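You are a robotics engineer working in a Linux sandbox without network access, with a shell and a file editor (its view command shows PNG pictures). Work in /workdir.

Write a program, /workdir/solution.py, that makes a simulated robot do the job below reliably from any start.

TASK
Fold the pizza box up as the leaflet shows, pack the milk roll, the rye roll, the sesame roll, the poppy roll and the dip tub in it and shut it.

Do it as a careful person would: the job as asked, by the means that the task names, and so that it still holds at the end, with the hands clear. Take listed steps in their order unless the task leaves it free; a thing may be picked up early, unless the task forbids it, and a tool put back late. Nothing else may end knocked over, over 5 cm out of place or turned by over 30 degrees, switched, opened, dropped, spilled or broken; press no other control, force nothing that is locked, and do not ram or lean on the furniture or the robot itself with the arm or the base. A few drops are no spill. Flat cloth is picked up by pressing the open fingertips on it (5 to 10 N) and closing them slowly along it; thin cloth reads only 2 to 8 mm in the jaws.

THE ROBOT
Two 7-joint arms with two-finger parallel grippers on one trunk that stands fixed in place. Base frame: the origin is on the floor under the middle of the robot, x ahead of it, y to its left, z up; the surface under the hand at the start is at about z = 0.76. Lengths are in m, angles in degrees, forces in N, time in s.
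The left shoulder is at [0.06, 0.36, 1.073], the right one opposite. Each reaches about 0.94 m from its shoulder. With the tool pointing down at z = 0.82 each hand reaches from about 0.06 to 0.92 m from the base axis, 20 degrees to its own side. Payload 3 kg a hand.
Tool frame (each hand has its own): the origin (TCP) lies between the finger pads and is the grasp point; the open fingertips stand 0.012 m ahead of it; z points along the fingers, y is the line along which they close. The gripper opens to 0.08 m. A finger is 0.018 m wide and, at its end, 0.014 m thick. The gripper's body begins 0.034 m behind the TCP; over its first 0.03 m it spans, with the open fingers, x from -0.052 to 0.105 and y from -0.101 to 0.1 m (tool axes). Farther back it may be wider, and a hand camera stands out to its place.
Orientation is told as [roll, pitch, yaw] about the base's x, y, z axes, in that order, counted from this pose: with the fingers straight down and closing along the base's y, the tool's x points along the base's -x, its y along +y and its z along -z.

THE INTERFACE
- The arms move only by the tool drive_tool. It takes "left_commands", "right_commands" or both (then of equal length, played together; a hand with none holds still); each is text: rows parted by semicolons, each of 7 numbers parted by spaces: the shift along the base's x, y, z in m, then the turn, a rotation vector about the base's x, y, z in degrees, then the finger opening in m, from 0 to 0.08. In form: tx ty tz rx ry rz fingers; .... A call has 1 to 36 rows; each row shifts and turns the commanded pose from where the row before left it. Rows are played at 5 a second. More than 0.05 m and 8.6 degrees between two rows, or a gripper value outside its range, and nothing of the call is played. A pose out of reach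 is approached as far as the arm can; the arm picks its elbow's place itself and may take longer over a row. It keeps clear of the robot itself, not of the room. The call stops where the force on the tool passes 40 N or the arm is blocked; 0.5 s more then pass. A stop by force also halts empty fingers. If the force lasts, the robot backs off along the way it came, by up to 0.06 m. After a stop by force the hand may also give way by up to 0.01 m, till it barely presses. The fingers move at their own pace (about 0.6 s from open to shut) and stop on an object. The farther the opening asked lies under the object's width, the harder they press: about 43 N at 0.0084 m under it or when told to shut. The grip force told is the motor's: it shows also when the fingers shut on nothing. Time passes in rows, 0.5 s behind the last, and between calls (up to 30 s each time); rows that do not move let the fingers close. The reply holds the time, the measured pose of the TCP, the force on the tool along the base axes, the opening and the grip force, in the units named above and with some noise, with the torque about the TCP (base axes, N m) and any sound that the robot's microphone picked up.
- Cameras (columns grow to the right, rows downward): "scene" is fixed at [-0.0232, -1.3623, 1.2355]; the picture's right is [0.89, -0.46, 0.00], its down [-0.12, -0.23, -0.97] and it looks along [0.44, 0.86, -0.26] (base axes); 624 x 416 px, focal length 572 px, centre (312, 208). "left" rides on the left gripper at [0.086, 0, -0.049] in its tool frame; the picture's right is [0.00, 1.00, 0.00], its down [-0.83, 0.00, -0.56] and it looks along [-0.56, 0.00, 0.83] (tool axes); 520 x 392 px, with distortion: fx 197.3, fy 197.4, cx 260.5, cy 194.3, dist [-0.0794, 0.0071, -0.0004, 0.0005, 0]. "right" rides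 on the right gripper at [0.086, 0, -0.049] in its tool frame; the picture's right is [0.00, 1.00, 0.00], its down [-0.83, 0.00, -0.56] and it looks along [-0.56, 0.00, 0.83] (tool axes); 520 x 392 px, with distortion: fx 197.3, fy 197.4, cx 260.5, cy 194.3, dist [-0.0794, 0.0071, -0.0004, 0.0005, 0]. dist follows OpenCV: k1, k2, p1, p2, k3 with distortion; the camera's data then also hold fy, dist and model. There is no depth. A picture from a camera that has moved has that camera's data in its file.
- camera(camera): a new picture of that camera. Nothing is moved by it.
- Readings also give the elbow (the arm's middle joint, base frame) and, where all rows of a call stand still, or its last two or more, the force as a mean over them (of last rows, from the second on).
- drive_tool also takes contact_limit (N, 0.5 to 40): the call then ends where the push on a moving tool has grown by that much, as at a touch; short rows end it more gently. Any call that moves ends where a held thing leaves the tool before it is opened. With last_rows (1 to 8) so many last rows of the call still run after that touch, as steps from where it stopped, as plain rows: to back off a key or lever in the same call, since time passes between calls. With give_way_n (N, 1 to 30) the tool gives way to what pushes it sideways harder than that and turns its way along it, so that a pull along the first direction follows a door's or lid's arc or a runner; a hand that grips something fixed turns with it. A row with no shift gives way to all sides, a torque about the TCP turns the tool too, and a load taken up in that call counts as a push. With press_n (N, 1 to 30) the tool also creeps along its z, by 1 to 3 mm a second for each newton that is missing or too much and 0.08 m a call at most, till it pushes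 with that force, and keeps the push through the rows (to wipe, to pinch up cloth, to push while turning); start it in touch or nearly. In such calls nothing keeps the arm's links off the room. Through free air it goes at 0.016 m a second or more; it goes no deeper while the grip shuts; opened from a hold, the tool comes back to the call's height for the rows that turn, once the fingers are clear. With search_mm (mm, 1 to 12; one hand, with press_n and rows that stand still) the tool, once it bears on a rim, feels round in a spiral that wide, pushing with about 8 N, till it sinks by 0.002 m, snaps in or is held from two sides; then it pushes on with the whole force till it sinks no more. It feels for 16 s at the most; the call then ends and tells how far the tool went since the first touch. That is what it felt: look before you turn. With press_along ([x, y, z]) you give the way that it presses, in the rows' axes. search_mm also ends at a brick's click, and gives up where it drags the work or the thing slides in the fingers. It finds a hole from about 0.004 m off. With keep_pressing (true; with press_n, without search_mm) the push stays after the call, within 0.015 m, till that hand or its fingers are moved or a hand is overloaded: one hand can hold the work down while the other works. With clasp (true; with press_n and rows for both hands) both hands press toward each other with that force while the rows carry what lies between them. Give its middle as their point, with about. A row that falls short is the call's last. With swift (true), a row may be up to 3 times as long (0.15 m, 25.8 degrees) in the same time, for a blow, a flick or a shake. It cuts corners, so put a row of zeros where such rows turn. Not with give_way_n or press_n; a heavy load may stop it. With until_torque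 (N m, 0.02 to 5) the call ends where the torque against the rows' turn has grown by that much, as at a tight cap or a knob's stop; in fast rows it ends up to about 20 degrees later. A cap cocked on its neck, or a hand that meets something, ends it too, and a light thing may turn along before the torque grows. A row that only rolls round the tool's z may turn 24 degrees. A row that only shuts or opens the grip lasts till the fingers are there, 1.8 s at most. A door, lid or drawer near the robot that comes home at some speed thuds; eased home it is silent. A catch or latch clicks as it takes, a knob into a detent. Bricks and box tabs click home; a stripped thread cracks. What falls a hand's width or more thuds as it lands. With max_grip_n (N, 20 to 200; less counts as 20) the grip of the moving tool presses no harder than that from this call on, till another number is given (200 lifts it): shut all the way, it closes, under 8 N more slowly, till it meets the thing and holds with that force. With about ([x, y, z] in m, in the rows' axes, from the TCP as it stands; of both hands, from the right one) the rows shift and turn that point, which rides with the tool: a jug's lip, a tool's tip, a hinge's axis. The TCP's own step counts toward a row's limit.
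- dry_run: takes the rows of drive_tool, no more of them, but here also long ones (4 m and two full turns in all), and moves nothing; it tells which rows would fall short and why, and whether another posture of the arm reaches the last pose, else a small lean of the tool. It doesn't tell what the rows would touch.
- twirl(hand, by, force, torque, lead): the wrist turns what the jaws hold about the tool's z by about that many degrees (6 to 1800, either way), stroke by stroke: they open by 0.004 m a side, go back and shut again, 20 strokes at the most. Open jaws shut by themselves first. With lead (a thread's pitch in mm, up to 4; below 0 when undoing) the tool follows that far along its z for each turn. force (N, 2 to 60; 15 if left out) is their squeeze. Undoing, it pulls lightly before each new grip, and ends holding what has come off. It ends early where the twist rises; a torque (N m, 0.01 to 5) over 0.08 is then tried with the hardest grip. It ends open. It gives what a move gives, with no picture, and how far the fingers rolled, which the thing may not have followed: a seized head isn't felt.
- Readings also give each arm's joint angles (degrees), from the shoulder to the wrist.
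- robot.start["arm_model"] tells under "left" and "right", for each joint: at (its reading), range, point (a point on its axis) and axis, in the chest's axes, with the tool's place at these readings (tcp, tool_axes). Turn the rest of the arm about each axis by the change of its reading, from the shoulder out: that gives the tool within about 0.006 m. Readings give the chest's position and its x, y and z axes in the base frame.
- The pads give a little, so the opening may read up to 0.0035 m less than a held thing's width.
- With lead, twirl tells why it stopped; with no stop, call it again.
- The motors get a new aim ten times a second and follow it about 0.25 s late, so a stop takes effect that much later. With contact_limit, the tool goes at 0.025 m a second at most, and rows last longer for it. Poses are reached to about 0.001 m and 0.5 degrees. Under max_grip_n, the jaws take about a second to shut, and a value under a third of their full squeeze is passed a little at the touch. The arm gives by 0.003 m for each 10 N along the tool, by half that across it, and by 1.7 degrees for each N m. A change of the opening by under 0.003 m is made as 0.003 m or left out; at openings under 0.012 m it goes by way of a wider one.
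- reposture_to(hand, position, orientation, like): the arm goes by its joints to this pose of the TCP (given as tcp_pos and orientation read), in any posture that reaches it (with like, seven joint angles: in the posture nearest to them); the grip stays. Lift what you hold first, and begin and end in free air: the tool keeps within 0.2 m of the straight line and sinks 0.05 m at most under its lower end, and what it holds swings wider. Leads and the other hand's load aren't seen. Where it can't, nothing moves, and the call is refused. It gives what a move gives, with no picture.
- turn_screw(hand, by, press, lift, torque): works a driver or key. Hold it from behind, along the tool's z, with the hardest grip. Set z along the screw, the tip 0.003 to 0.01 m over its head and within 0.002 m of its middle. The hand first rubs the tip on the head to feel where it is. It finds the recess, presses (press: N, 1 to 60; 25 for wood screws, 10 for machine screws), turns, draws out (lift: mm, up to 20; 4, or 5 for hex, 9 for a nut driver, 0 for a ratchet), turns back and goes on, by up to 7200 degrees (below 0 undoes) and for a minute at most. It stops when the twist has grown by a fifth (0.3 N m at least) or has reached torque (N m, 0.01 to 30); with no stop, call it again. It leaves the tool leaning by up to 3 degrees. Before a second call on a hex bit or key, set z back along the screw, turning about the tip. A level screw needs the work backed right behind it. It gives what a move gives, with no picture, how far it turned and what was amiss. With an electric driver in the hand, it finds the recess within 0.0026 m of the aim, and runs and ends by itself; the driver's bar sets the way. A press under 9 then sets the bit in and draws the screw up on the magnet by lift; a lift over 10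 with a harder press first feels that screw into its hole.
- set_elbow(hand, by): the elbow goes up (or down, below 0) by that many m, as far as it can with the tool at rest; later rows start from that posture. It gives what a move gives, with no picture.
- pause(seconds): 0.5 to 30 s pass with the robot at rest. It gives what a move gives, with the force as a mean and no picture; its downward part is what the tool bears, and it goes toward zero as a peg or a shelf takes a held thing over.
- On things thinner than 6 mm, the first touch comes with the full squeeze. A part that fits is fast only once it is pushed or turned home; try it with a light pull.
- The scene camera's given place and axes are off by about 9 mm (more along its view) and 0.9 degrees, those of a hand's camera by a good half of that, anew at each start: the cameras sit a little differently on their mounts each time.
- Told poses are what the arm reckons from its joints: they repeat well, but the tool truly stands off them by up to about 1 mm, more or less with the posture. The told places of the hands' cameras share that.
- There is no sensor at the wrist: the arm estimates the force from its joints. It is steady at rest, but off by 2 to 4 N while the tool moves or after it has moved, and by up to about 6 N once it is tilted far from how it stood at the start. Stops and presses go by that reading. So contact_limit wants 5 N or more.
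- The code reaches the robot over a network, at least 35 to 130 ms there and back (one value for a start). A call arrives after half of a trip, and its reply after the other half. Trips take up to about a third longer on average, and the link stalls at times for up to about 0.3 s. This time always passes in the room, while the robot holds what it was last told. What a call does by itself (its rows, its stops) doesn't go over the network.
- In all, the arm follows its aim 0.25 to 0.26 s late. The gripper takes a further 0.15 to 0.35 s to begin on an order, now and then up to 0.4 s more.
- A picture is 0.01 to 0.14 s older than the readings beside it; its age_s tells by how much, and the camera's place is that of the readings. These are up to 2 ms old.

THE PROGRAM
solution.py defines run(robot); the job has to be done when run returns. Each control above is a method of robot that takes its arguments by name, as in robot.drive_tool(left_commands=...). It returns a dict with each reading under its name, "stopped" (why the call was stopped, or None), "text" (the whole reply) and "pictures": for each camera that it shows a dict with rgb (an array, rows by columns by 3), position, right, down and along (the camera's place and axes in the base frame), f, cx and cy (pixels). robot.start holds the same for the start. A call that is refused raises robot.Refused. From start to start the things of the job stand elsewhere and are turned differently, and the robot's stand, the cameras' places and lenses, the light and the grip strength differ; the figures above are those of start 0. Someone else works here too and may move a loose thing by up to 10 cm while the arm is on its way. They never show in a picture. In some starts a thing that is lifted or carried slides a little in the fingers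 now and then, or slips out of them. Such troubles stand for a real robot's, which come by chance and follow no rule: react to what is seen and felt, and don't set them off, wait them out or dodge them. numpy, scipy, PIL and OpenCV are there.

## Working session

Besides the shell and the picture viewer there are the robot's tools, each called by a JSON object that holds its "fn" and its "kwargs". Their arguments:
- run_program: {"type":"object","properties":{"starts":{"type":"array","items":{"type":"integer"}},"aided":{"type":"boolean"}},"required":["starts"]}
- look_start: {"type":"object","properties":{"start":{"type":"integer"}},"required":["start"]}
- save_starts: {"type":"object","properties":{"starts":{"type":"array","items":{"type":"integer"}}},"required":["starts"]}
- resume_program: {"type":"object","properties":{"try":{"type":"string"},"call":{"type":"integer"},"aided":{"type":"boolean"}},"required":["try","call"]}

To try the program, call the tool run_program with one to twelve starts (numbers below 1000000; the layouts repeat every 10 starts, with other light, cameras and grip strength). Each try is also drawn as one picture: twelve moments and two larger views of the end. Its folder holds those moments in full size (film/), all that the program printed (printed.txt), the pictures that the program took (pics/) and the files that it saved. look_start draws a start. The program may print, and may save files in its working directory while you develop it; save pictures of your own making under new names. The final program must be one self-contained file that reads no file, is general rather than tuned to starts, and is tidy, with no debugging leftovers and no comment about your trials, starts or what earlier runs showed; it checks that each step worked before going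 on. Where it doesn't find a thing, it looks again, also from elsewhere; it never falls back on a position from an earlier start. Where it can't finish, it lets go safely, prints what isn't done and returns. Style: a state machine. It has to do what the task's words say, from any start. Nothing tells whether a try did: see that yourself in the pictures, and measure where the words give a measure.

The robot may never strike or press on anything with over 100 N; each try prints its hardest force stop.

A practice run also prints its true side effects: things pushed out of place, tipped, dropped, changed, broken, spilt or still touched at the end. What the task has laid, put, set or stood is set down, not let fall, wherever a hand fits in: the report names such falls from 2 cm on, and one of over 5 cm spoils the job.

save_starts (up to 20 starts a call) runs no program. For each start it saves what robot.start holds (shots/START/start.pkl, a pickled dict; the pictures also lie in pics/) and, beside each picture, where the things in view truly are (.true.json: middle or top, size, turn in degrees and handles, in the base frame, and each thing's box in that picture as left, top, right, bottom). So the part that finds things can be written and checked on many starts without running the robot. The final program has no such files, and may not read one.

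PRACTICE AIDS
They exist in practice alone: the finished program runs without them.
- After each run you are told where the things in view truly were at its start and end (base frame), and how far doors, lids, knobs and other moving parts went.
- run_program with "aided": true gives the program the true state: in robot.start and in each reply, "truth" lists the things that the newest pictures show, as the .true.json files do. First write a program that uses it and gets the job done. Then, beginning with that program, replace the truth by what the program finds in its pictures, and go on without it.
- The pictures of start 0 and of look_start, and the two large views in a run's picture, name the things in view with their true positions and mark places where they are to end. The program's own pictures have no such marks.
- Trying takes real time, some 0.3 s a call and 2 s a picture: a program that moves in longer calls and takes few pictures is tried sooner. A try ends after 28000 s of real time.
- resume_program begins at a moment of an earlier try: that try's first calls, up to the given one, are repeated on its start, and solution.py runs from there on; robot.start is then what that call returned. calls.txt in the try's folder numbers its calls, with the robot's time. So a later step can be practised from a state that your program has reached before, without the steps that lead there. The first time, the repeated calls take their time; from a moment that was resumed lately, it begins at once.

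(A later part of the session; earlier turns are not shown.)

```bash
cd /workdir; cat fin/d_arms.py fin/e_job.py
```

```text
# ---------------------------------------------------------------- moving

class Stopped(Failed):
    """A move was cut short."""


class Arms:
    """Both arms, driven through absolute poses. `aim` follows the robot's commanded poses."""

    def __init__(self, robot):
        self.robot, self.reply, self.clicks = robot, robot.start, 0
        self.aim = {hand: BASE.pose((0, 0, 0), 0, width=0.08) for hand in HANDS}
        self.holds, self.grips = set(), set()
        self.sync(*HANDS)

    def read(self, hand, name):
        return np.array(self.reply[f'{hand}_{name}'])

    def measured(self, hand):
        axes = Rotation.from_euler('xyz', self.read(hand, 'orientation'), degrees=True).as_matrix() @ TOOL_DOWN
        return Pose.from_axes(self.read(hand, 'tcp_pos'), axes, self.aim[hand].yaw, self.aim[hand].width)

    def sync(self, *hands):
        self.aim.update({hand: self.measured(hand) for hand in hands})

    def move(self, waypoints, step=0.04, swing=8.0):
        """Plays straight legs through the waypoints, each a dict of poses by hand."""
        hands = [hand for hand in HANDS if any(hand in waypoint for waypoint in waypoints)]
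        path, here = [], self.aim
        for waypoint in waypoints:
            there = {**here, **waypoint}
            rows = max(here[hand].rows_to(there[hand], step, swing) for hand in hands)
            path += [{hand: here[hand].toward(there[hand], (i + 1) / rows) for hand in hands} for i in range(rows)]
            here = there
        for first in range(0, len(path), 36):
            played = self.play(hands, path[first:first + 36])
            if self.reply['stopped']:
                return self.move(path[min(first + played, len(path) - 1):], step, swing)

    def play(self, hands, path):
        """One call. It may end early where a pinched thing leaves the fingers; any other stop raises."""
        commands = {}
        for hand in hands:
            poses = [self.aim[hand]] + [row[hand] for row in path]
            rows = [(*(b.p - a.p), *Rotation.from_matrix(b.axes @ a.axes.T).as_rotvec(degrees=True), b.width)
                    for a, b in zip(poses, poses[1:])]
            commands[hand + '_commands'] = '; '.join(' '.join(f'{value:.5f}' for value in row) for row in rows)
        self.reply = self.robot.drive_tool(**commands)
        self.clicks += 'click' in self.reply['text']
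        stop = self.reply['stopped'] or ('out of reach' if 'out of reach' in self.reply['text'] else '')
        row = re.search(r'row (\d+)', stop)
        played = min(int(row[1]), len(path)) if row else len(path)
        self.aim.update(path[played - 1])
        if 'left the tool' in stop:
            self.sync(*hands)
        elif stop:
            self.sync(*(HANDS if 'passed its limit' in stop else hands))
            raise Stopped(stop.split(';')[0])
        return played

    def go(self, hand, *poses, **pace):
        self.move([{hand: pose} for pose in poses], **pace)

    def wait(self, hand, width):
        """Stands still while the fingers go to this opening."""
        self.go(hand, *[self.aim[hand].opened(width)] * 4)

    def above(self, hand, height):
        return self.aim[hand].raised(max(0.0, TABLE_Z + height - self.aim[hand].p[2]))

    def over(self, hand, pose, height=0.12):
        """Rises to a height, crosses over and comes straight down to the pose."""
        self.release(hand)
        self.go(hand, self.above(hand, height), pose.raised(max(0.0, TABLE_Z + height - pose.p[2])), pose)

    def repose(self, hand, pose, like=None):
        """Goes by the joints, to the posture nearest to `like` or else to the plain one with the elbow up."""
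        if like is None:
            side = 1 if hand == LEFT else -1
            bearing = -side * np.degrees(np.arctan2(pose.p[1] - side * SHOULDER[1], pose.p[0] - SHOULDER[0]))
            like = (bearing - 15, 20, 15, 130, 0, 40, bearing + side * pose.yaw)
        orientation = Rotation.from_matrix(pose.axes @ TOOL_DOWN).as_euler('xyz', degrees=True)
        self.reply = self.robot.reposture_to(hand=hand, position=pose.p.tolist(), orientation=orientation.tolist(),
                                             like=[float(angle) for angle in like])
        self.aim[hand] = pose.opened(self.aim[hand].width)
        self.sync(hand)
        if self.reply['stopped']:
            raise Stopped(self.reply['stopped'].split(';')[0])

    def press(self, hand, force, way=(0, 0, -1), limit=0.012):
        """Creeps on till the hand pushes with about this force; the push stays."""
        for _ in range(8):
            missing = force + self.read(hand, 'contact_force') @ way
            if missing < 2 or limit <= 0:
                break
            depth = min(missing / 3500, 0.005)
            self.go(hand, self.aim[hand].moved(depth * np.asarray(way)), step=0.003)
            limit -= depth

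    def hold(self, hand, pose):
        """Pins the card to the table with the open fingertips."""
        self.over(hand, pose.opened(0.08).raised(0.012))
        self.holds.add(hand)
        self.go(hand, pose.opened(0.08).raised(-0.003), step=0.004)
        self.press(hand, 24)

    def release(self, hand):
        if hand in self.holds:
            self.holds.remove(hand)
            self.go(hand, self.aim[hand].raised(0.028), step=0.01)

    def pinch(self, hand, pose=None):
        """Shuts the fingers on card, here or on the way to a pose."""
        self.go(hand, *[(pose or self.aim[hand]).opened(0.0)] * 4)
        self.grips.add(hand)
        self.check_grip(hand)

    def check_grip(self, hand):
        if not 0.0015 < self.read(hand, 'gripper_width') < 0.008:
            raise Failed(f'the {hand} hand does not hold the card')

    def let_go(self, hand, width, back):
        """Opens the fingers and draws them back along themselves."""
        self.grips.discard(hand)
        pose = self.aim[hand].opened(width)
        self.go(hand, pose, pose, pose, pose.moved(-back * pose.axes[:, 2]))

    def withdraw(self, keep=()):
        """Frees the hands from whatever they were at, a pinning hand last. The hands in `keep` do not open."""
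        for hand in sorted(HANDS, key=self.holds.__contains__):
            self.holds.discard(hand)
            if self.aim[hand].p[2] < TABLE_Z + 0.19:
                width = self.aim[hand].width
                self.let_go(hand, width if hand in keep else max(width, 0.03), 0.07)
                self.go(hand, self.above(hand, 0.13))


# ---------------------------------------------------------------- the job

SIDES = [('side', side) for side in (NEAR, FAR)]
WINGS = [('wing', side) for side in (NEAR, FAR)]
SIDE_OF = {LEFT: NEAR, RIGHT: FAR}

# The flat blank: its centre of gravity and radius of gyration, and how far its middle stays from the table's edge.
GRAVITY_Y, GYRATION, ON_TABLE = -0.075, 0.17, 0.047
# Where along a wing it is worked on, the angle at which the creased back wall rests, and two finger openings.
WING_AT, LID_REST, ASTRIDE, JAWS = 0.14, 23.5, 0.05, 0.068
# The goods' places in the box (x, y, the hand's yaw): a pinwheel that leaves room for the fingers, the wings and the flap.
SPOTS = dict(zip(GOODS, ((-0.054, -0.031, 0), (0.028, -0.057, 90), (0.054, 0.027, 0), (-0.029, 0.052, 90), (0, -0.002, -20))))

# Arm postures (joint angles).
ELBOWS_OUT = {LEFT: (-19, 33, 66, 121, -40, 51, -20), RIGHT: (-107, 45, 98, 149, -57, 56, -55)}
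UNDER_RIM = (50, 10, -10, 145, -85, 35, -90)
LEANING_OUT = (-35, 55, 45, 95, -45, 85, 35)
AT_FLAT_WING = (22, 5, 20, 145, 120, 47, -65)
AT_WING = {LEFT: (20, -10, 20, 145, 60, 47, -40), RIGHT: (-20, 15, -20, 148, 60, 98, -32)}

# After trouble a state is tried again, or else the state named here; each at most so often.
AFTER_TROUBLE = {'start_far_side': 'place_blank', 'lock_tabs': 'inner_wall', 'grasp': 'find_good',
                 'tuck_flap': 'raise_lid', 'press_lid': 'raise_lid'}
MOST_TRIES = {'place_blank': 12, 'lock_tabs': 6, 'find_good': 8, 'grasp': 8, 'stow': 6, 'tuck_flap': 6}


class Job:
    """The state machine: each state does one step, checks it and returns the next state."""

    def __init__(self, robot):
        self.robot, self.arms = robot, Arms(robot)
        self.mounts = {hand: np.zeros(6) for hand in HANDS}
        self.box, self.bends, self.creases = None, {}, []
        self.edge, self.goods_y = 0.0, None
        self.goods, self.good, self.in_hand, self.packed = {}, None, False, []
        self.locked = self.folded = False

    def work(self, state):
        tries, troubled = Counter(), False
        while state:
            name = state.__name__
            tries[name, self.good] += 1
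            if tries[name, self.good] > MOST_TRIES.get(name, 4):
                return self.give_up()
            try:
                if troubled:
                    self.recover()
                state, troubled = self.step(state), False
            except (Failed, self.robot.Refused) as trouble:
                print(f'{name}: {trouble}')
                state, troubled = getattr(self, AFTER_TROUBLE.get(name, name)), True

    def step(self, state):
        return state()

    def recover(self):
        """Frees both hands and looks how things stand."""
        self.arms.withdraw(keep=[LEFT] if self.in_hand else [])
        if self.edge:
            self.look(*([RIGHT] if self.in_hand or not self.mounts[LEFT].any() else HANDS))

    def give_up(self):
        try:
            if self.in_hand:
                self.set_down(self.goods[self.good])
            self.arms.withdraw()
        except (Failed, self.robot.Refused) as trouble:
            print(f'letting go: {trouble}')
        undone = [] if self.folded else ['folding the box']
        undone += [f'packing the {name}' for name in GOODS if name not in self.packed]
        print('Not done:', ', '.join(undone + ['shutting the box']))

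    # ------------------------------------------------------------ looking

    def view(self, hand):
        picture = self.robot.camera(camera=hand)['pictures'][hand]
        return View(hand, picture, robot_spheres(self.arms.reply), self.mounts[hand], self.edge)

    def view_from(self, hand, pose):
        self.arms.go(hand, pose, pose)
        return self.view(hand)

    def calibrate(self, hand, views):
        """Fits a camera's mount to the flat blank."""
        self.box = fit_box(views, self.box, self.bends, calibrate=[hand])[0]
        if not agrees(views, self.box, self.bends, 0.65):
            self.mounts[hand][:] = 0
            raise Failed('the views of the blank do not agree')

    def locate(self, views):
        """Measures the box's place and the creases in work; searches farther if it is not where it was left."""
        box, bends = measure_box(views, self.box, self.bends, self.creases)
        if not agrees(views, box, bends, 0.7):
            box, bends = measure_box(views, search_box(views, self.box, self.bends, 0.12, 24), self.bends, self.creases)
            if not agrees(views, box, bends, 0.6):
                raise Failed('the box does not look as it should')
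        self.box, self.bends = box, bends

    def look(self, *hands):
        """These hands rise on both sides of the box and look at it."""
        focus, height = (-0.1, 0.2) if self.locked else (-0.01, 0.15)
        arms, (x, y, _) = self.arms, self.box.world((0, focus, 0))
        posts = {hand: BASE.pose((x, y - 0.15 * side, height), 90 * side, width=0.08) for hand, side in SIDE_OF.items()}
        for hand in hands:
            arms.release(hand)
        arms.move([{hand: arms.above(hand, height - 0.02) for hand in hands}] + [{hand: posts[hand] for hand in hands}])
        for hand in hands:
            arms.repose(hand, posts[hand], ELBOWS_OUT[hand])
        views = [self.view(hand) for hand in hands]
        self.locate(views)
        return views

    def bend(self, name):
        return self.bends.get(name, 0.0)

    def expect(self, name, least, most=180):
        if not least <= self.bend(name) <= most:
            raise Failed(f'{name} stands at {self.bend(name):.0f} degrees')

    # ------------------------------------------------------------ the flat blank

    def survey(self):
        """Finds the blank and the table's edge, and calibrates the right camera on the blank."""
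        arms = self.arms
        arms.go(LEFT, BASE.pose((0.46, 0.2, 0.34), 0, width=0.08))
        for y in (-0.22, -0.42, 0.0):
            views = [self.view_from(RIGHT, BASE.pose((0.5, y, 0.3), 0, width=0.08))]
            self.box = fit_box(views, search_box(views, Frame(0.6, y, 0), {}, 0.3, 90), {})[0]
            if agreement(views, self.box, {})[0] > 100:
                break
        else:
            raise Failed('the blank is not seen')
        for yaw, x, y in ((0, 0, -0.22), (0, 0, 0.04), (90, -0.03, -0.15), (180, -0.03, -0.22), (180, -0.03, 0.04)):
            views.append(self.view_from(RIGHT, self.box.pose((x, y, 0.18), yaw - self.box.angle, width=0.08)))
            if yaw == 90:
                arms.repose(RIGHT, arms.aim[RIGHT], ELBOWS_OUT[RIGHT])
        self.calibrate(RIGHT, views)
        self.edge = find_table_edge(views, self.box)
        return self.survey_goods

    def survey_goods(self):
        """Finds out how near the goods lie, for the box has to stay clear of them."""
        for y, height in ((0.33, 0.25), (0.25, 0.2), (0.42, 0.2)):
            self.sight(BASE.pose((self.edge + 0.16, self.box.y + y, height), 0, width=0.08), 0.3)
            if len(self.goods) == len(GOODS):
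                break
        if len(self.goods) < len(GOODS) - 1:
            raise Failed('the rolls and the tub are not seen')
        self.goods_y = min(good.y for good in self.goods.values())
        self.arms.go(LEFT, BASE.pose((0.46, 0.2, 0.34), 0, width=0.08))
        return self.place_blank

    def place_blank(self):
        """Pushes the blank by its far edge, first square and then part way over the table's edge."""
        arms, box = self.arms, self.box
        way = box.x - self.edge - ON_TABLE
        if self.bend(('side', FAR)) >= 15:
            return self.near_side
        if way < 0.004 and abs(box.angle) < 2.5:
            return self.start_far_side
        if abs(box.angle) > 2 + 30 * way:
            (x, y), yaw, width = ((0.143, 0.115) if box.angle < 0 else (0.133, -0.265)), 160, 0.0
            pivot = (0, GRAVITY_Y - GYRATION ** 2 / (y - GRAVITY_Y), 0)
            places = [box.turned(angle, pivot) for angle in np.linspace(0, -box.angle, 8)]
        else:
            (x, y), yaw, width = (HALF_X + WALL, GRAVITY_Y), 180, 0.08
            places = [box, Frame(box.x - way, box.y - way * sin(box.angle / 2), 0)]

        def at(place, gap=0.0, height=0.001):
            return place.pose((x + gap, y, height), yaw, lean_x=-22, width=width, on=(-0.009, 0.0 if width else 0.014, 0))

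        arms.over(RIGHT, at(box, 0.012, 0.012))
        arms.go(RIGHT, at(box, 0.012), step=0.003)
        arms.go(RIGHT, *[at(place) for place in places], at(places[-1], 0.008), step=0.006)
        self.box = places[-1]
        arms.go(RIGHT, at(self.box, 0.008, 0.05))
        self.locate([self.view_from(RIGHT, self.box.pose((0.05, GRAVITY_Y, 0.18), 180, width=0.08))])
        return self.place_blank

    def start_far_side(self):
        """Pins the far side and tilts the rest of the blank up, so that the far side stands off the table."""
        arms, name = self.arms, ('side', FAR)
        if not self.mounts[LEFT].any():
            views = self.look(RIGHT)
            views += [self.view_from(LEFT, self.box.pose((x, y, 0.18), yaw, width=0.08))
                      for yaw, x, y in ((0, 0.02, 0.1), (-90, 0, 0.1), (-180, 0.03, 0.1))]
            self.calibrate(LEFT, views)
        box, self.creases = self.box, [name, 'back wall']

        def under(angle, gap=0.0):
            along, down = vec(-cos(angle), 0, sin(angle)), vec(-sin(angle), 0, -cos(angle))
            rim = vec(HALF_X - gap, 0.075, CARD / 2) + (2 * HALF_X + WALL) * along + CARD / 2 * down
            lean = np.interp(angle, (0, 30), (35, 25))
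            return box.pose(rim - 0.016 * vec(-sin(lean), 0, cos(lean)), -180, lean_x=-lean, on=(0.009, 0, 0))

        arms.over(LEFT, box.pose((-0.18, 0.08, 0.04), -180))
        arms.go(LEFT, under(0, 0.025))
        arms.hold(RIGHT, box.pose((HALF_X + 0.028, -0.035, CARD), 180, lean_x=8))
        arms.go(LEFT, under(0, 0.004), step=0.01)
        arms.go(LEFT, *[under(angle) for angle in (*np.linspace(0, 62, 16), *np.linspace(62, 30, 6))])
        arms.release(RIGHT)
        arms.go(RIGHT, arms.aim[RIGHT].moved(box.way(0.02, 0, 0.05)))
        arms.go(LEFT, *[under(angle) for angle in np.linspace(30, 0, 12)], under(0, 0.025),
                box.pose((-0.18, 0.08, 0.04), -180))
        self.box, self.bends[name] = Frame(*box.world((0.024, 0, 0))[:2], box.angle - 2.5), 24
        self.look(*HANDS)
        self.expect(name, 15)
        return self.near_side

    # ------------------------------------------------------------ sides and ears

    def fold_side(self, side):
        """Pushes a side far over, so that it springs back to upright."""
        arms, box, name = self.arms, self.box, ('side', side)
        hand, start = LEFT if side == NEAR else RIGHT, min(self.bend(name), 80)

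        def at(angle):
            panel = fold({name: angle})[name]
            lean = np.interp(angle, (90, 140), (-35, -25)) if side == NEAR else 20
            if side == FAR and angle < 90:
                tips = np.maximum(panel.at(WALL, 0.06) - vec(0, 0, 0.013), (-1, -1, 0.005))
                return against(box, panel, tips, 180, lean, way=(1, 0, 0))
            return against(box, panel, panel.at(np.interp(angle, (90, 140), (0.04, 0.047)), 0.06), side * 180, lean)

        arms.over(hand, box.pose((side * 0.18, -side * 0.07, 0.06), side * 180))
        arms.go(hand, at(start).moved(box.way(side * 0.02, 0, 0.005)))
        arms.go(hand, at(start).moved(box.way(side * 0.01, 0, 0)), step=0.01)
        arms.go(hand, *[at(angle) for angle in np.linspace(start, 146, 26)])
        arms.press(hand, 29, box.way(-side * sin(20), 0, -cos(20)), limit=0.03)
        arms.go(hand, *[at(angle) for angle in np.linspace(146, 68, 10)])
        self.bends.update({name: 88, ('ear', side, FRONT): -28, ('ear', side, BACK): -28})

    def near_side(self):
        self.creases = SIDES + ['back wall']
        self.arms.hold(RIGHT, self.box.pose((0.005, -0.1, CARD), 180))
        self.fold_side(NEAR)
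        self.arms.over(LEFT, self.box.pose((-0.1, 0.17, 0.13), -180))
        self.look(*HANDS)
        self.expect(('side', NEAR), 80)
        return self.far_side

    def far_side(self):
        self.arms.hold(LEFT, self.box.pose((-0.005, 0.1, CARD), 0))
        self.fold_side(FAR)
        self.creases, self.bends['back wall'] = SIDES, 0.0
        self.look(RIGHT)
        self.expect(('side', FAR), 80)
        return self.back_ears

    def shift_blank(self, x):
        """Slides the blank by its far side to this x, and as near to the left arm as the goods allow."""
        arms, goal = self.arms, Frame(x, min(-0.15, self.goods_y - 0.27), 0)
        if np.linalg.norm(goal.origin - self.box.origin) < 0.005 and abs(self.box.angle) < 1.5:
            return
        self.stand_aside(LEFT)
        grips = [place.pose((HALF_X, -0.03, 0.022), 90) for place in (self.box, goal)]
        arms.over(RIGHT, grips[0].opened(0.03))
        arms.wait(RIGHT, 0.0)
        arms.go(RIGHT, grips[0].raised(0.0005), grips[1].raised(0.0005), grips[1], step=0.015, swing=2)
        arms.wait(RIGHT, 0.03)
        self.box = goal
        self.look(*HANDS)

    def fold_ear(self, side, end):
        """Squeezes an ear onto its side like pliers, so that it springs back to square."""
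        arms, box, hand = self.arms, self.box, LEFT if end == FRONT else RIGHT
        corner = vec(side * (HALF_X + 0.035 * cos(self.bends['side', side])), end * 0.093, 0.022)

        def at(angle, gap=0.0, slack=0.0):
            reach, half = np.interp(angle, (0, 120), (0.038, 0.045)), angle / 2
            depth = reach * sin(half) - CARD / 2 * cos(half) - 0.009 - gap
            return box.pose(corner - depth * vec(side * cos(half), end * sin(half), 0), -end * (90 + side * (90 - half)),
                            width=min(0.08, 2 * reach * cos(half) + CARD * sin(half) + slack))

        start = np.clip(self.bends['ear', side, end], -30, 75)
        arms.over(hand, at(start, 0.012, 0.02))
        arms.go(hand, *[at(angle) for angle in np.linspace(start, 160, 26)], at(160), at(160))
        arms.go(hand, *[at(angle, slack=0.008) for angle in np.linspace(160, 80, 8)], *[at(75, 0.005, 0.02)] * 2)
        self.bends['ear', side, end] = 87

    def fold_ears(self, end):
        names = [('ear', side, end) for side in (FAR, NEAR)]
        self.creases = SIDES + names
        for name in names:
            if self.bends[name] < 76:
                self.fold_ear(*name[1:])
        self.look(LEFT if end == FRONT else RIGHT)
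        for name in names:
            self.expect(name, 76)
        self.creases = SIDES

    def back_ears(self):
        self.shift_blank(max(self.box.x, 0.53))
        if self.bend(('side', NEAR)) < 78:
            return self.near_side
        self.arms.hold(LEFT, self.box.pose((-0.005, 0.1, CARD), 0))
        self.fold_ears(BACK)
        return self.front_ears

    def front_ears(self):
        self.shift_blank(self.edge + ON_TABLE)
        self.arms.hold(RIGHT, self.box.pose((0, -0.16, CARD), 90))
        self.fold_ears(FRONT)
        return self.square_sides

    def square_sides(self):
        """Nudges both sides upright, so that the ears lie where the inner wall will close over them."""
        arms, box = self.arms, self.box
        if RIGHT not in arms.holds:
            arms.hold(RIGHT, box.pose((0, -0.16, CARD), 90))
        for side in (NEAR, FAR):
            outside, inside, clear = (box.pose((side * (HALF_X + CARD / 2 + 0.009 + gap), 0.06, 0.04), -180)
                                      for gap in (0.016, -0.003, 0.006))
            arms.over(LEFT, outside)
            arms.go(LEFT, inside, clear, step=0.004)
            self.bends['side', side] = 90
        self.look(*HANDS)
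        for name in SIDES:
            self.expect(name, 84, 96)
        return self.front_wall

    # ------------------------------------------------------------ the front wall

    def front_wall(self):
        """Lifts the front wall by the overhanging edge of the inner wall."""
        self.creases = ['front wall']
        if self.bend('front wall') >= 20:
            return self.inner_wall
        self.shift_blank(self.edge + ON_TABLE)
        arms, box = self.arms, self.box

        def at(angle, gap=0.0):
            panel = fold({'front wall': angle, 'wall top': 0.06 * angle, 'inner wall': 0.05 * angle})['inner wall']
            return against(box, panel, panel.at(0.02, -0.075), -180, lean_x=-38, gap=gap)

        outside = at(0, 0.005).moved(box.way(-0.025, 0, 0))
        arms.repose(LEFT, outside.raised(0.16), UNDER_RIM)
        arms.go(LEFT, outside)
        arms.hold(RIGHT, box.pose((0, -0.122, CARD), 180))
        arms.go(LEFT, at(0, 0.003), step=0.01)
        arms.go(LEFT, *[at(angle) for angle in (*np.linspace(0, 90, 20), *np.linspace(90, 28, 10))])
        arms.go(LEFT, at(28).moved(box.way(-0.04, 0, 0)))
        arms.go(LEFT, arms.above(LEFT, 0.19))
        self.bends['front wall'] = 36
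        arms.repose(LEFT, box.pose((0, 0.2, 0.18), -90), ELBOWS_OUT[LEFT])
        arms.wait(LEFT, 0.08)
        self.locate([self.view(LEFT)])
        self.expect('front wall', 20)
        return self.inner_wall

    def inner_wall(self):
        """Raises the front wall, rolls its top over the ears and pinches the inner wall down."""
        arms, box, width, start = self.arms, self.box, 0.04, self.bends['front wall']
        self.creases = ['front wall', 'wall top', 'inner wall']
        if RIGHT not in arms.holds:
            arms.hold(RIGHT, box.pose((0, -0.122, CARD), 180))

        def inner(wall, curl):
            return fold({'front wall': wall, 'wall top': 0.52 * curl, 'inner wall': 0.48 * curl})['inner wall']

        def behind(wall, curl, gap=0.0):
            panel, lean = inner(wall, curl), np.interp(wall + curl, (60, 120), (22, 0))
            corner = panel.at(0.0525) - vec(0, 0, np.interp(wall, (30, 90), (0.02, 0.009)))
            tips = corner - BASE.pose(corner, -180, lean_y=lean).axes[:, 1] * (width / 2 + 0.014)
            return against(box, panel, tips, -180, lean_y=lean, gap=gap, width=width, fingers=(1,), way=(0, 1, 0))

        def upon(wall, curl, u, back):
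            return box.pose(inner(wall, curl).at(u, 0, -CARD / 2), -180, width=width, on=(0, width / 2 + back, 0))

        def jaws(opening, height, y=None):
            return box.pose((0, y or 0.099 - opening / 2, height), -180, width=opening)

        arms.over(LEFT, behind(start, 0, 0.015), 0.16)
        arms.go(LEFT, *[behind(wall, 0.12 * (wall - start)) for wall in np.linspace(start, 90, 14)])
        arms.go(LEFT, behind(90, 14), behind(90, 22), *[upon(90, curl, 0.044, 0.014) for curl in np.linspace(30, 60, 6)],
                *[upon(wall, curl, 0.044, 0.014) for wall, curl in np.linspace((90, 60), (88, 90), 6)],
                *[upon(88, curl, 0.03, 0) for curl in np.linspace(90, 112, 5)])
        arms.go(LEFT, arms.aim[LEFT].raised(-0.022), *[jaws(0.033, 0.0285)] * 2, jaws(0.033, 0.016), step=0.003)
        arms.go(LEFT, *[jaws(0.026, 0.016)] * 2, *[jaws(0.02, 0.016)] * 2,
                *[jaws(0, 0.016, y) for y in (0.09, 0.092, 0.093, 0.093)])
        return self.lock_tabs

    def lock_tabs(self):
        """Rocks the pinched wall and presses its top with the palm, till the tabs click into their slots."""
        arms, box = self.arms, self.box

        def rocked(lean, width=0.0):
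            return box.pose((0, 0.093, 0.036), -180, lean_y=lean, width=width, on=(0, 0, -0.02))

        arms.clicks = 0
        arms.wait(LEFT, 0.0)
        arms.go(LEFT, rocked(10), rocked(10), swing=3)
        for lean in (5, 2, 0, -3, -6):
            if not arms.clicks:
                arms.go(LEFT, rocked(lean), swing=0.7)
        arms.go(LEFT, *[rocked(0, 0.016)] * 3)
        arms.go(LEFT, rocked(0, 0.016).raised(-0.005), step=0.003)
        arms.press(LEFT, 20, limit=0.01)
        arms.go(LEFT, rocked(0, 0.016))
        if not arms.clicks:
            return self.lock_tabs
        self.bends.update({'front wall': 90, 'wall top': 88, 'inner wall': 92})
        self.creases = []
        if not agrees(self.look(*HANDS), self.box, self.bends, 0.3, ['front wall', 'wall top']):
            self.creases = ['front wall', 'wall top', 'inner wall']
            raise Failed('the front wall has sprung open')
        self.locked = True
        return self.back_wall
```

```bash
cd /workdir; cat fin/f_lid.py fin/g_pack.py fin/h_shut.py
```

```text
    # ------------------------------------------------------------ the lid's creases

    def stand_aside(self, hand):
        side = SIDE_OF[hand]
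        self.arms.over(hand, BASE.pose((0.5, self.box.y - 0.38 * side, 0.26), 90 * side, width=0.08), 0.2)

    def grip_side(self, hand):
        """Pinches a side: the left hand the near one, the right hand the far one, leaning clear of the lid."""
        arms = self.arms
        if hand in arms.grips:
            return
        if hand == RIGHT:
            grip = self.box.pose((HALF_X, 0.045, 0.031), 90, lean_y=25, width=0.03)
        else:
            grip = self.box.pose((-HALF_X, 0.045, 0.022), -90, width=0.03)
        self.stand_aside(LEFT if hand == RIGHT else RIGHT)
        arms.repose(hand, grip.raised(0.13), LEANING_OUT if hand == RIGHT else None)
        arms.go(hand, grip)
        arms.pinch(hand)

    def carry(self, hand, goal):
        """Slides the box by the pinched side. It turns while it is farthest from the robot."""
        arms, box, grip = self.arms, self.box, self.arms.aim[hand]

        def at(share):
            way = box.toward(goal, min(1, 1.5 * share) if goal.x > box.x else max(0, 1.5 * share - 0.5))
            return grip.carried(box, Frame(way.x, way.y, box.toward(goal, share).angle))

        rows = 3 + int(max(abs(goal.angle - box.angle) / 4, np.linalg.norm(goal.origin - box.origin) / 0.012))
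        arms.go(hand, *[at(share).raised(0.0005) for share in np.linspace(0, 1, rows)], at(1))
        self.box = goal

    def lid_place(self, x, angle=-90):
        return Frame(x, min(-0.15, self.goods_y - 0.19), angle)

    def wing_grip(self, side, back, angle, width=0.0, out=0.0):
        panels = fold({'back wall': back, ('wing', side): angle})
        wing = panels['wing', side]
        return pinch(self.box, wing.at(0.033, side * WING_AT), wing.u, panels['lid'].u, width, out)

    def back_wall(self):
        """Turns the lid toward the robot, out over the table's edge, and lifts it by a wing till the back wall stands."""
        arms = self.arms
        self.grip_side(RIGHT)
        self.carry(RIGHT, self.lid_place(min(self.edge + 0.24, 0.65)))
        self.look(LEFT)
        self.creases, start = ['back wall'], self.bend('back wall')

        def at(back, *grip):
            return self.wing_grip(NEAR, back, *grip)

        arms.repose(LEFT, at(start, 25, 0.045, 0.04).raised(0.17), AT_FLAT_WING)
        arms.go(LEFT, at(start, 25, 0.045, 0.04).raised(-0.008))
        arms.go(LEFT, at(start, 25, 0.045).raised(-0.008), step=0.01)
        arms.pinch(LEFT, at(start, 25))
        arms.go(LEFT, *[at(back, 18) for back in np.linspace(start, 92, 20)])
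        arms.check_grip(LEFT)
        arms.go(LEFT, *[at(back, 8) for back in np.linspace(92, LID_REST, 10)])
        arms.let_go(LEFT, 0.04, 0.07)
        self.bends['back wall'] = LID_REST
        return self.flap

    def flap(self):
        """Creases the lid's flap, but only so far that its spring will hold the lid shut."""
        arms, back, start = self.arms, self.bend('back wall'), self.bend('flap')
        box = self.lid_place(0.67, -105)

        def at(angle, width=0.0, out=0.0):
            flap = fold({'back wall': back, 'flap': angle})['flap']
            return pinch(box, flap.at(0.036, 0.064), cos(65) * flap.u + sin(65) * flap.v,
                         sin(65) * flap.u - cos(65) * flap.v, width, out)

        self.grip_side(RIGHT)
        arms.go(LEFT, at(start, 0.07, 0.11))
        self.carry(RIGHT, box)
        arms.go(LEFT, at(start, 0.07), step=0.02)
        arms.pinch(LEFT)
        arms.go(LEFT, *[at(angle) for angle in np.linspace(start, 100, 15)])
        arms.check_grip(LEFT)
        arms.go(LEFT, *[at(angle) for angle in np.linspace(100, 50, 8)])
        arms.let_go(LEFT, 0.03, 0.11)
        self.bends['flap'] = 50
        return self.wings

    def lid_between_hands(self):
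        """Lays the box so that both hands can get at the wings."""
        arms = self.arms
        self.grip_side(RIGHT)
        self.carry(RIGHT, self.lid_place(max(0.6, self.edge + 0.115)))
        arms.let_go(RIGHT, 0.03, 0.1)
        arms.go(RIGHT, arms.aim[RIGHT].moved(vec(0, -0.15, 0.08)))

    def wings(self):
        """Pinches both wings and turns them up, one after the other."""
        arms, back, start = self.arms, self.bend('back wall'), np.mean([self.bend(name) for name in WINGS])
        self.lid_between_hands()

        def at(hand, angle, *grip):
            return self.wing_grip(SIDE_OF[hand], back, angle, *grip)

        def both(angle, *grip):
            return {hand: at(hand, angle, *grip) for hand in HANDS}

        arms.repose(RIGHT, at(RIGHT, start, 0.07, 0.07).raised(0.03), AT_WING[RIGHT])
        arms.move([both(start, 0.07, 0.06)])
        arms.move([both(start, 0.07)], step=0.02)
        for hand in HANDS:
            arms.pinch(hand)
        for hand in HANDS:
            arms.go(hand, *[at(hand, angle) for angle in np.linspace(start, 110, 17)])
            arms.check_grip(hand)
            arms.go(hand, *[at(hand, angle) for angle in np.linspace(110, 54, 9)])
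        arms.move([both(54, 0.03)] * 3 + [both(54, 0.03, 0.05)])
        arms.grips.clear()
        self.bends.update(dict.fromkeys(WINGS, 53))
        return self.square_wings

    def square_wings(self):
        """Squeezes both wings flat onto the lid like pliers, so that they spring back to square."""
        arms, panels, wide = self.arms, fold({'back wall': self.bend('back wall')}), 0.036
        start = min(self.bend(name) for name in WINGS)
        if abs(self.box.angle + 90) > 8:
            self.lid_between_hands()

        def both(slope, out, up, width=wide, on=0.014):
            """The point `on` behind the upper fingertip lies `out` from and `up` over each wing's hinge."""
            poses = {}
            for hand, side in SIDE_OF.items():
                wing = panels['wing', side]
                back, across = cos(slope) * wing.u + sin(slope) * wing.n, cos(slope) * wing.n - sin(slope) * wing.u
                tips = wing.at(out, side * WING_AT, up) - across * (width / 2 + on)
                poses[hand] = pinch(self.box, tips, back, panels['lid'].u, width, TIP)
            return poses

        def edge(angle, gap=0.0):
            return both(70, 0.045 * cos(angle) + CARD / 2 + gap, 0.045 * sin(angle) - np.interp(angle, (50, 90), (0.016, 0.012)))

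        def face(angle, slope):
            return both(slope, 0.034 * cos(angle) + CARD / 2, 0.034 * sin(angle))

        def jaws(out, width, low=0.002):
            return both(0, out, width - low, width, 0.0)

        clear = both(70, 0.08, 0.12, on=0.0)
        arms.move([clear])
        for hand in HANDS:
            arms.repose(hand, clear[hand], AT_WING[hand])
        arms.move([both(70, 0.06, 0.06), edge(start, 0.012)] + [edge(angle) for angle in np.linspace(start, 90, 7)]
                  + [face(96, 70)] + [face(102, slope) for slope in np.linspace(70, 0, 11)])
        arms.move([jaws(-0.011, wide, 0.012), jaws(-0.016, wide, 0.008), jaws(-0.02, 0.032, 0.005), jaws(-0.027, 0.028),
                   jaws(-0.034, 0.025), jaws(-0.04, 0.022), jaws(-0.04, 0.014)] + [jaws(-0.04, 0.0)] * 4)
        squeezed = [arms.read(hand, 'gripper_width') for hand in HANDS]
        arms.move([jaws(-0.04, width, 0.004) for width in np.linspace(0.016, 0.07, 8)] + [jaws(-0.04, 0.07, 0.009)] * 2
                  + [jaws(0.025, 0.07, 0.009), both(30, 0.06, 0.06, on=0.0), clear], step=0.02)
        if not all(0.004 < width < 0.012 for width in squeezed):
            raise Failed('a wing has slipped past the fingers')
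        self.bends.update(dict.fromkeys(WINGS, 93))
        return self.turn_back

    def turn_back(self):
        """Turns the box's front to the goods, with the lid over the table again, and checks the lid's creases."""
        arms = self.arms
        self.creases = []
        self.look(*HANDS)
        self.grip_side(LEFT)
        self.carry(LEFT, Frame(max(self.edge + 0.115, 0.5), min(-0.12, self.goods_y - 0.19), 0))
        arms.let_go(LEFT, 0.03, 0.08)
        self.creases = ['back wall', 'flap'] + WINGS
        self.look(*HANDS)
        wings = min(self.bend(name) for name in WINGS)
        for state, angle, least in ((self.back_wall, self.bend('back wall'), 12), (self.flap, self.bend('flap'), 25),
                                    (self.wings, wings, 35), (self.square_wings, wings, 84)):
            if angle < least:
                return state
        self.folded = True
        return self.find_good

    # ------------------------------------------------------------ packing

    def spot(self, name):
        x, y, yaw = SPOTS[name]
        return Good(*self.box.world((x, y, 0))[:2], self.box.angle + yaw, CARD)

    def sight(self, pose, reach):
        """Looks from a pose, notes the goods within a reach of it, and tells whether the next good is among them."""
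        view = self.view_from(LEFT, pose)
        low, high = (np.clip(pose.p[:2] + way * reach, (self.edge, -1), (self.edge + 0.36, 1)) for way in (-1, 1))
        found = self.detect(view, low, high)
        self.goods.update({name: good for name, good in found.items() if name not in self.packed})
        return self.good in found

    def detect(self, view, low, high):
        return Sorter(view).goods(low, high, self.box if self.folded else None, self.goods)

    def sight_box(self):
        return self.sight(self.box.pose((0, -0.025, 0.125), -90, width=0.08), 0.13)

    def lies_well(self):
        """Whether the good lies at its spot, clear of where the wings and the flap come down."""
        x, y, _ = self.box.local(self.goods[self.good].origin)
        return np.hypot(*(vec(x, y) - SPOTS[self.good][:2])) < 0.011 and abs(x) < 0.063 and y < 0.06

    def find_good(self):
        """Chooses the next good. If its place is not known, looks for it in the box and over the table."""
        self.good = next((name for name in GOODS if name not in self.packed), None)
        if self.good is None:
            return self.raise_lid
        self.arms.go(LEFT, self.arms.above(LEFT, 0.12))
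        posts = [BASE.pose((self.edge + x, self.goods_y + y, 0.2), 0, width=JAWS)
                 for x, y in ((0.14, 0.05), (0.25, 0.0), (0.2, 0.2), (0.1, -0.05), (0.27, -0.15))]
        if self.good in self.goods or self.sight_box() or any(self.sight(post, 0.22) for post in posts):
            return self.grasp
        raise Failed(f'the {self.good} is not seen')

    def grasp_yaw(self):
        """The yaw that meets two flat sides of the good and leaves the hand most room."""
        good = self.goods[self.good]
        others = [other.origin for name, other in self.goods.items() if name != self.good]
        yaws = np.arange(-180, 46, 15) if self.good == TUB else good.angle % 90 + np.arange(-270, 1, 90)

        def merit(yaw):
            hand = Frame(good.x, good.y, yaw)
            fingers = hand.world([(x, y, 0) for x in (-0.009, 0.009) for y in (-0.052, -0.034, 0.034, 0.052)])
            body = hand.world([(0.055, 0, 0), (-0.11, 0, 0)] + [(x, y, 0) for x in (-0.025, 0.025) for y in (-0.1, 0.1)])
            room = [0.012, self.edge + 0.335 - body[:, 0].max()]
            room += [np.linalg.norm(fingers - other, axis=1).min() - 0.029 for other in others]
            walls = np.abs(np.abs(self.box.local(fingers)[:, :2] / (HALF_X, HALF_Y)).max(1) - 1) * HALF_X
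            return min(*room, walls.min() - 0.008) - 2e-5 * abs(yaw + 45)

        return max((yaw for yaw in yaws if -200 < yaw < 70), key=merit)

    def feels_good(self):
        """Whether the left fingers press on something. Single readings are too noisy to tell."""
        return np.median([self.robot.pause(seconds=0.5)['left_finger_force'] for _ in range(3)]) > 0.7

    def grasp(self):
        """Comes down over the good in stages, looking again at each, and shuts the fingers till they feel it."""
        arms, yaw = self.arms, 0.0

        def over(height):
            return BASE.pose((*self.goods[self.good].origin[:2], height), yaw, width=JAWS)

        def lost():
            del self.goods[self.good]
            return self.find_good

        if not (self.sight_box() if self.goods[self.good].floor == CARD else self.sight(over(0.12), 0.13)):
            return lost()
        if self.lies_well():
            self.packed.append(self.good)
            return self.find_good
        before, yaw = self.goods[self.good], self.grasp_yaw()
        arms.go(LEFT, over(0.075))
        seen = self.sight(over(0.075 if before.floor == CARD else 0.05), 0.13)
        if not seen or np.linalg.norm(self.goods[self.good].origin - before.origin) > 0.006:
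            arms.go(LEFT, arms.above(LEFT, 0.075))
            return self.grasp
        arms.go(LEFT, over(arms.aim[LEFT].p[2] - TABLE_Z - TIP), over(self.goods[self.good].floor + 0.011), step=0.012)
        for width in (0.0496, 0.0465, 0.0434):
            arms.wait(LEFT, width)
            if self.feels_good():
                self.in_hand = True
                return self.stow
        arms.let_go(LEFT, JAWS, 0.06)
        raise Failed(f'the fingers do not feel the {self.good}')

    def set_down(self, place):
        """Carries the good just over the walls and sets it down."""
        arms, width = self.arms, self.arms.aim[LEFT].width
        yaw = wrap(2 * place.angle, -120) / 2

        def at(height, opening=width):
            return BASE.pose((place.x, place.y, height), yaw, width=opening)

        arms.go(LEFT, arms.above(LEFT, 0.05), step=0.015)
        self.peek('lifted')
        arms.go(LEFT, arms.above(LEFT, 0.08), at(0.08), step=0.025)
        self.peek('carried')
        arms.go(LEFT, at(place.floor + 0.0115), step=0.012)
        self.in_hand = False
        arms.go(LEFT, *[at(place.floor + 0.0115, 0.058)] * 3, at(0.075, 0.058), step=0.015)

    def stow(self):
        """Sets the good down at its spot; the next look at it tells whether it lies there."""
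        self.set_down(self.spot(self.good))
        self.goods[self.good] = self.spot(self.good)
        return self.grasp

    # ------------------------------------------------------------ shutting

    def at_front(self, y, z, width=0.0, lean=35):
        """The left fingers, slanting down onto a point before the box."""
        return self.box.pose((0, y, z), -90, lean_y=lean, width=width, on=(-0.009, 0, 0))

    def astride(self, angle):
        """The right hand with one finger on the lid and the other behind the back wall."""
        y = -0.0985 + ASTRIDE * cos(40)
        z = WALL - 0.001 + (CARD / 2 + (y + HALF_Y) * cos(angle)) / sin(angle)
        return self.box.pose((0, y, z), 0, lean_y=-40, width=ASTRIDE, on=(0, ASTRIDE / 2, 0))

    def raise_lid(self):
        """The right hand pushes the back wall upright and the lid over, while the left one keeps the box from sliding."""
        arms = self.arms
        self.creases = ['back wall', 'lid', 'flap']
        self.look(*HANDS)
        box, start, bent = self.box, self.bend('back wall'), self.bend('lid')

        def push(back, angle, u, lean=45, yaw=90, gap=0.0):
            lid = fold({'back wall': back, 'lid': angle})['lid']
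            tips = lid.at(u) - BASE.pose(lid.origin, yaw, lean_y=-lean).axes[:, 1] * (ASTRIDE / 2 + 0.007)
            return against(box, lid, tips, yaw, lean_y=-lean, gap=gap, width=ASTRIDE)

        flat = bent < 15
        first = (start, 0, 0.172) if flat else (start, min(bent, 46), 0.058)
        behind = push(*first).moved(box.way(0, -0.06, -0.01 if flat else 0.02))
        arms.repose(RIGHT, box.pose((0.03, -0.4 if flat else -0.27, 0.22), 90))
        arms.move([{LEFT: self.at_front(0.13, 0.14, 0.07), RIGHT: behind.moved(box.way(0, -0.01, 0.06))},
                   {LEFT: self.at_front(0.11, 0.048, 0.07), RIGHT: behind}])
        arms.move([{LEFT: self.at_front(0.098, 0.048, 0.07), RIGHT: push(*first, gap=0.008)}], step=0.01)
        if flat:
            arms.go(RIGHT, *[push(back, 0, 0.172) for back in np.linspace(start, 88, 14)])
            arms.go(RIGHT, push(88, 0, 0.06), step=0.015)
            first = (90.5, 0)
        arms.go(RIGHT, *[push(back, angle, 0.058, lean) for back, angle, lean in np.linspace((*first[:2], 45), (90.5, 46, 40), 12)],
                *[push(90.5, 46, 0.058, 40, yaw) for yaw in np.linspace(90, 0, 13)], self.astride(47), self.astride(50))
        arms.go(LEFT, self.at_front(0.15, 0.06, 0.07), self.at_front(0.16, 0.13))
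        self.bends.update({'back wall': 90, 'lid': 50})
        return self.tuck_flap

    def tuck_flap(self):
        """Lowers the lid with its wings inside the sides, and leads the flap in behind the front wall."""
        arms = self.arms

        def on_flap(lid, angle, gap=0.0):
            flap = fold({'back wall': 90, 'lid': lid, 'flap': angle})['flap']
            return self.at_front(*flap.at(0.026, 0, -CARD / 2 - gap)[1:], lean=15)

        arms.go(RIGHT, *[self.astride(angle) for angle in np.linspace(self.bend('lid'), 65, 6)])
        self.peek('65')
        arms.go(LEFT, on_flap(65, 48, 0.02), *[on_flap(65, angle) for angle in np.linspace(48, 107, 13)])
        self.peek('flap in')
        arms.move([{LEFT: on_flap(angle, 107), RIGHT: self.astride(angle)} for angle in np.linspace(65, 78.5, 8)])
        self.peek('78')
        arms.go(LEFT, arms.aim[LEFT].moved(self.box.way(0, 0.012, 0)), step=0.004)
        arms.go(LEFT, self.at_front(0.115, 0.13, lean=15))
        self.bends.update({'lid': 78.5, 'flap': 100})
        view = self.view_from(LEFT, self.box.pose((0, 0.025, 0.14), -90))
        self.peek('out')
        before_wall = self.box.world([(x, 0.109, 0.069) for x in np.linspace(-0.05, 0.05, 11)])
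        if np.median(tints(view.sample(view.rgb, view.project(before_wall)[None]))[..., 0]) > 0.3:
            arms.go(LEFT, self.at_front(0.16, 0.16))
            return self.tuck_flap
        return self.press_lid

    def press_lid(self):
        """Presses the lid down flush, takes both hands away and looks whether it stays shut."""
        arms = self.arms

        def on_top(height):
            return self.box.pose((0, 0.06, height), -90, lean_y=10)

        arms.go(LEFT, on_top(0.115))
        arms.go(LEFT, on_top(0.056), on_top(0.056), step=0.005)
        self.peek('pressed')
        arms.go(LEFT, on_top(0.1), step=0.01)
        arms.go(RIGHT, arms.aim[RIGHT].moved(self.box.way(0, -0.03, 0.04)))
        self.bends.update({'back wall': 88, 'lid': 92, 'flap': 88})
        self.creases = ['back wall', 'lid']
        self.look(*HANDS)
        if self.bend('back wall') + self.bend('lid') < 174:
            raise Failed('the lid stands open')
        return None

    def peek(self, tag):
        pass


def run(robot):
    job = Job(robot)
    job.work(job.survey)
```

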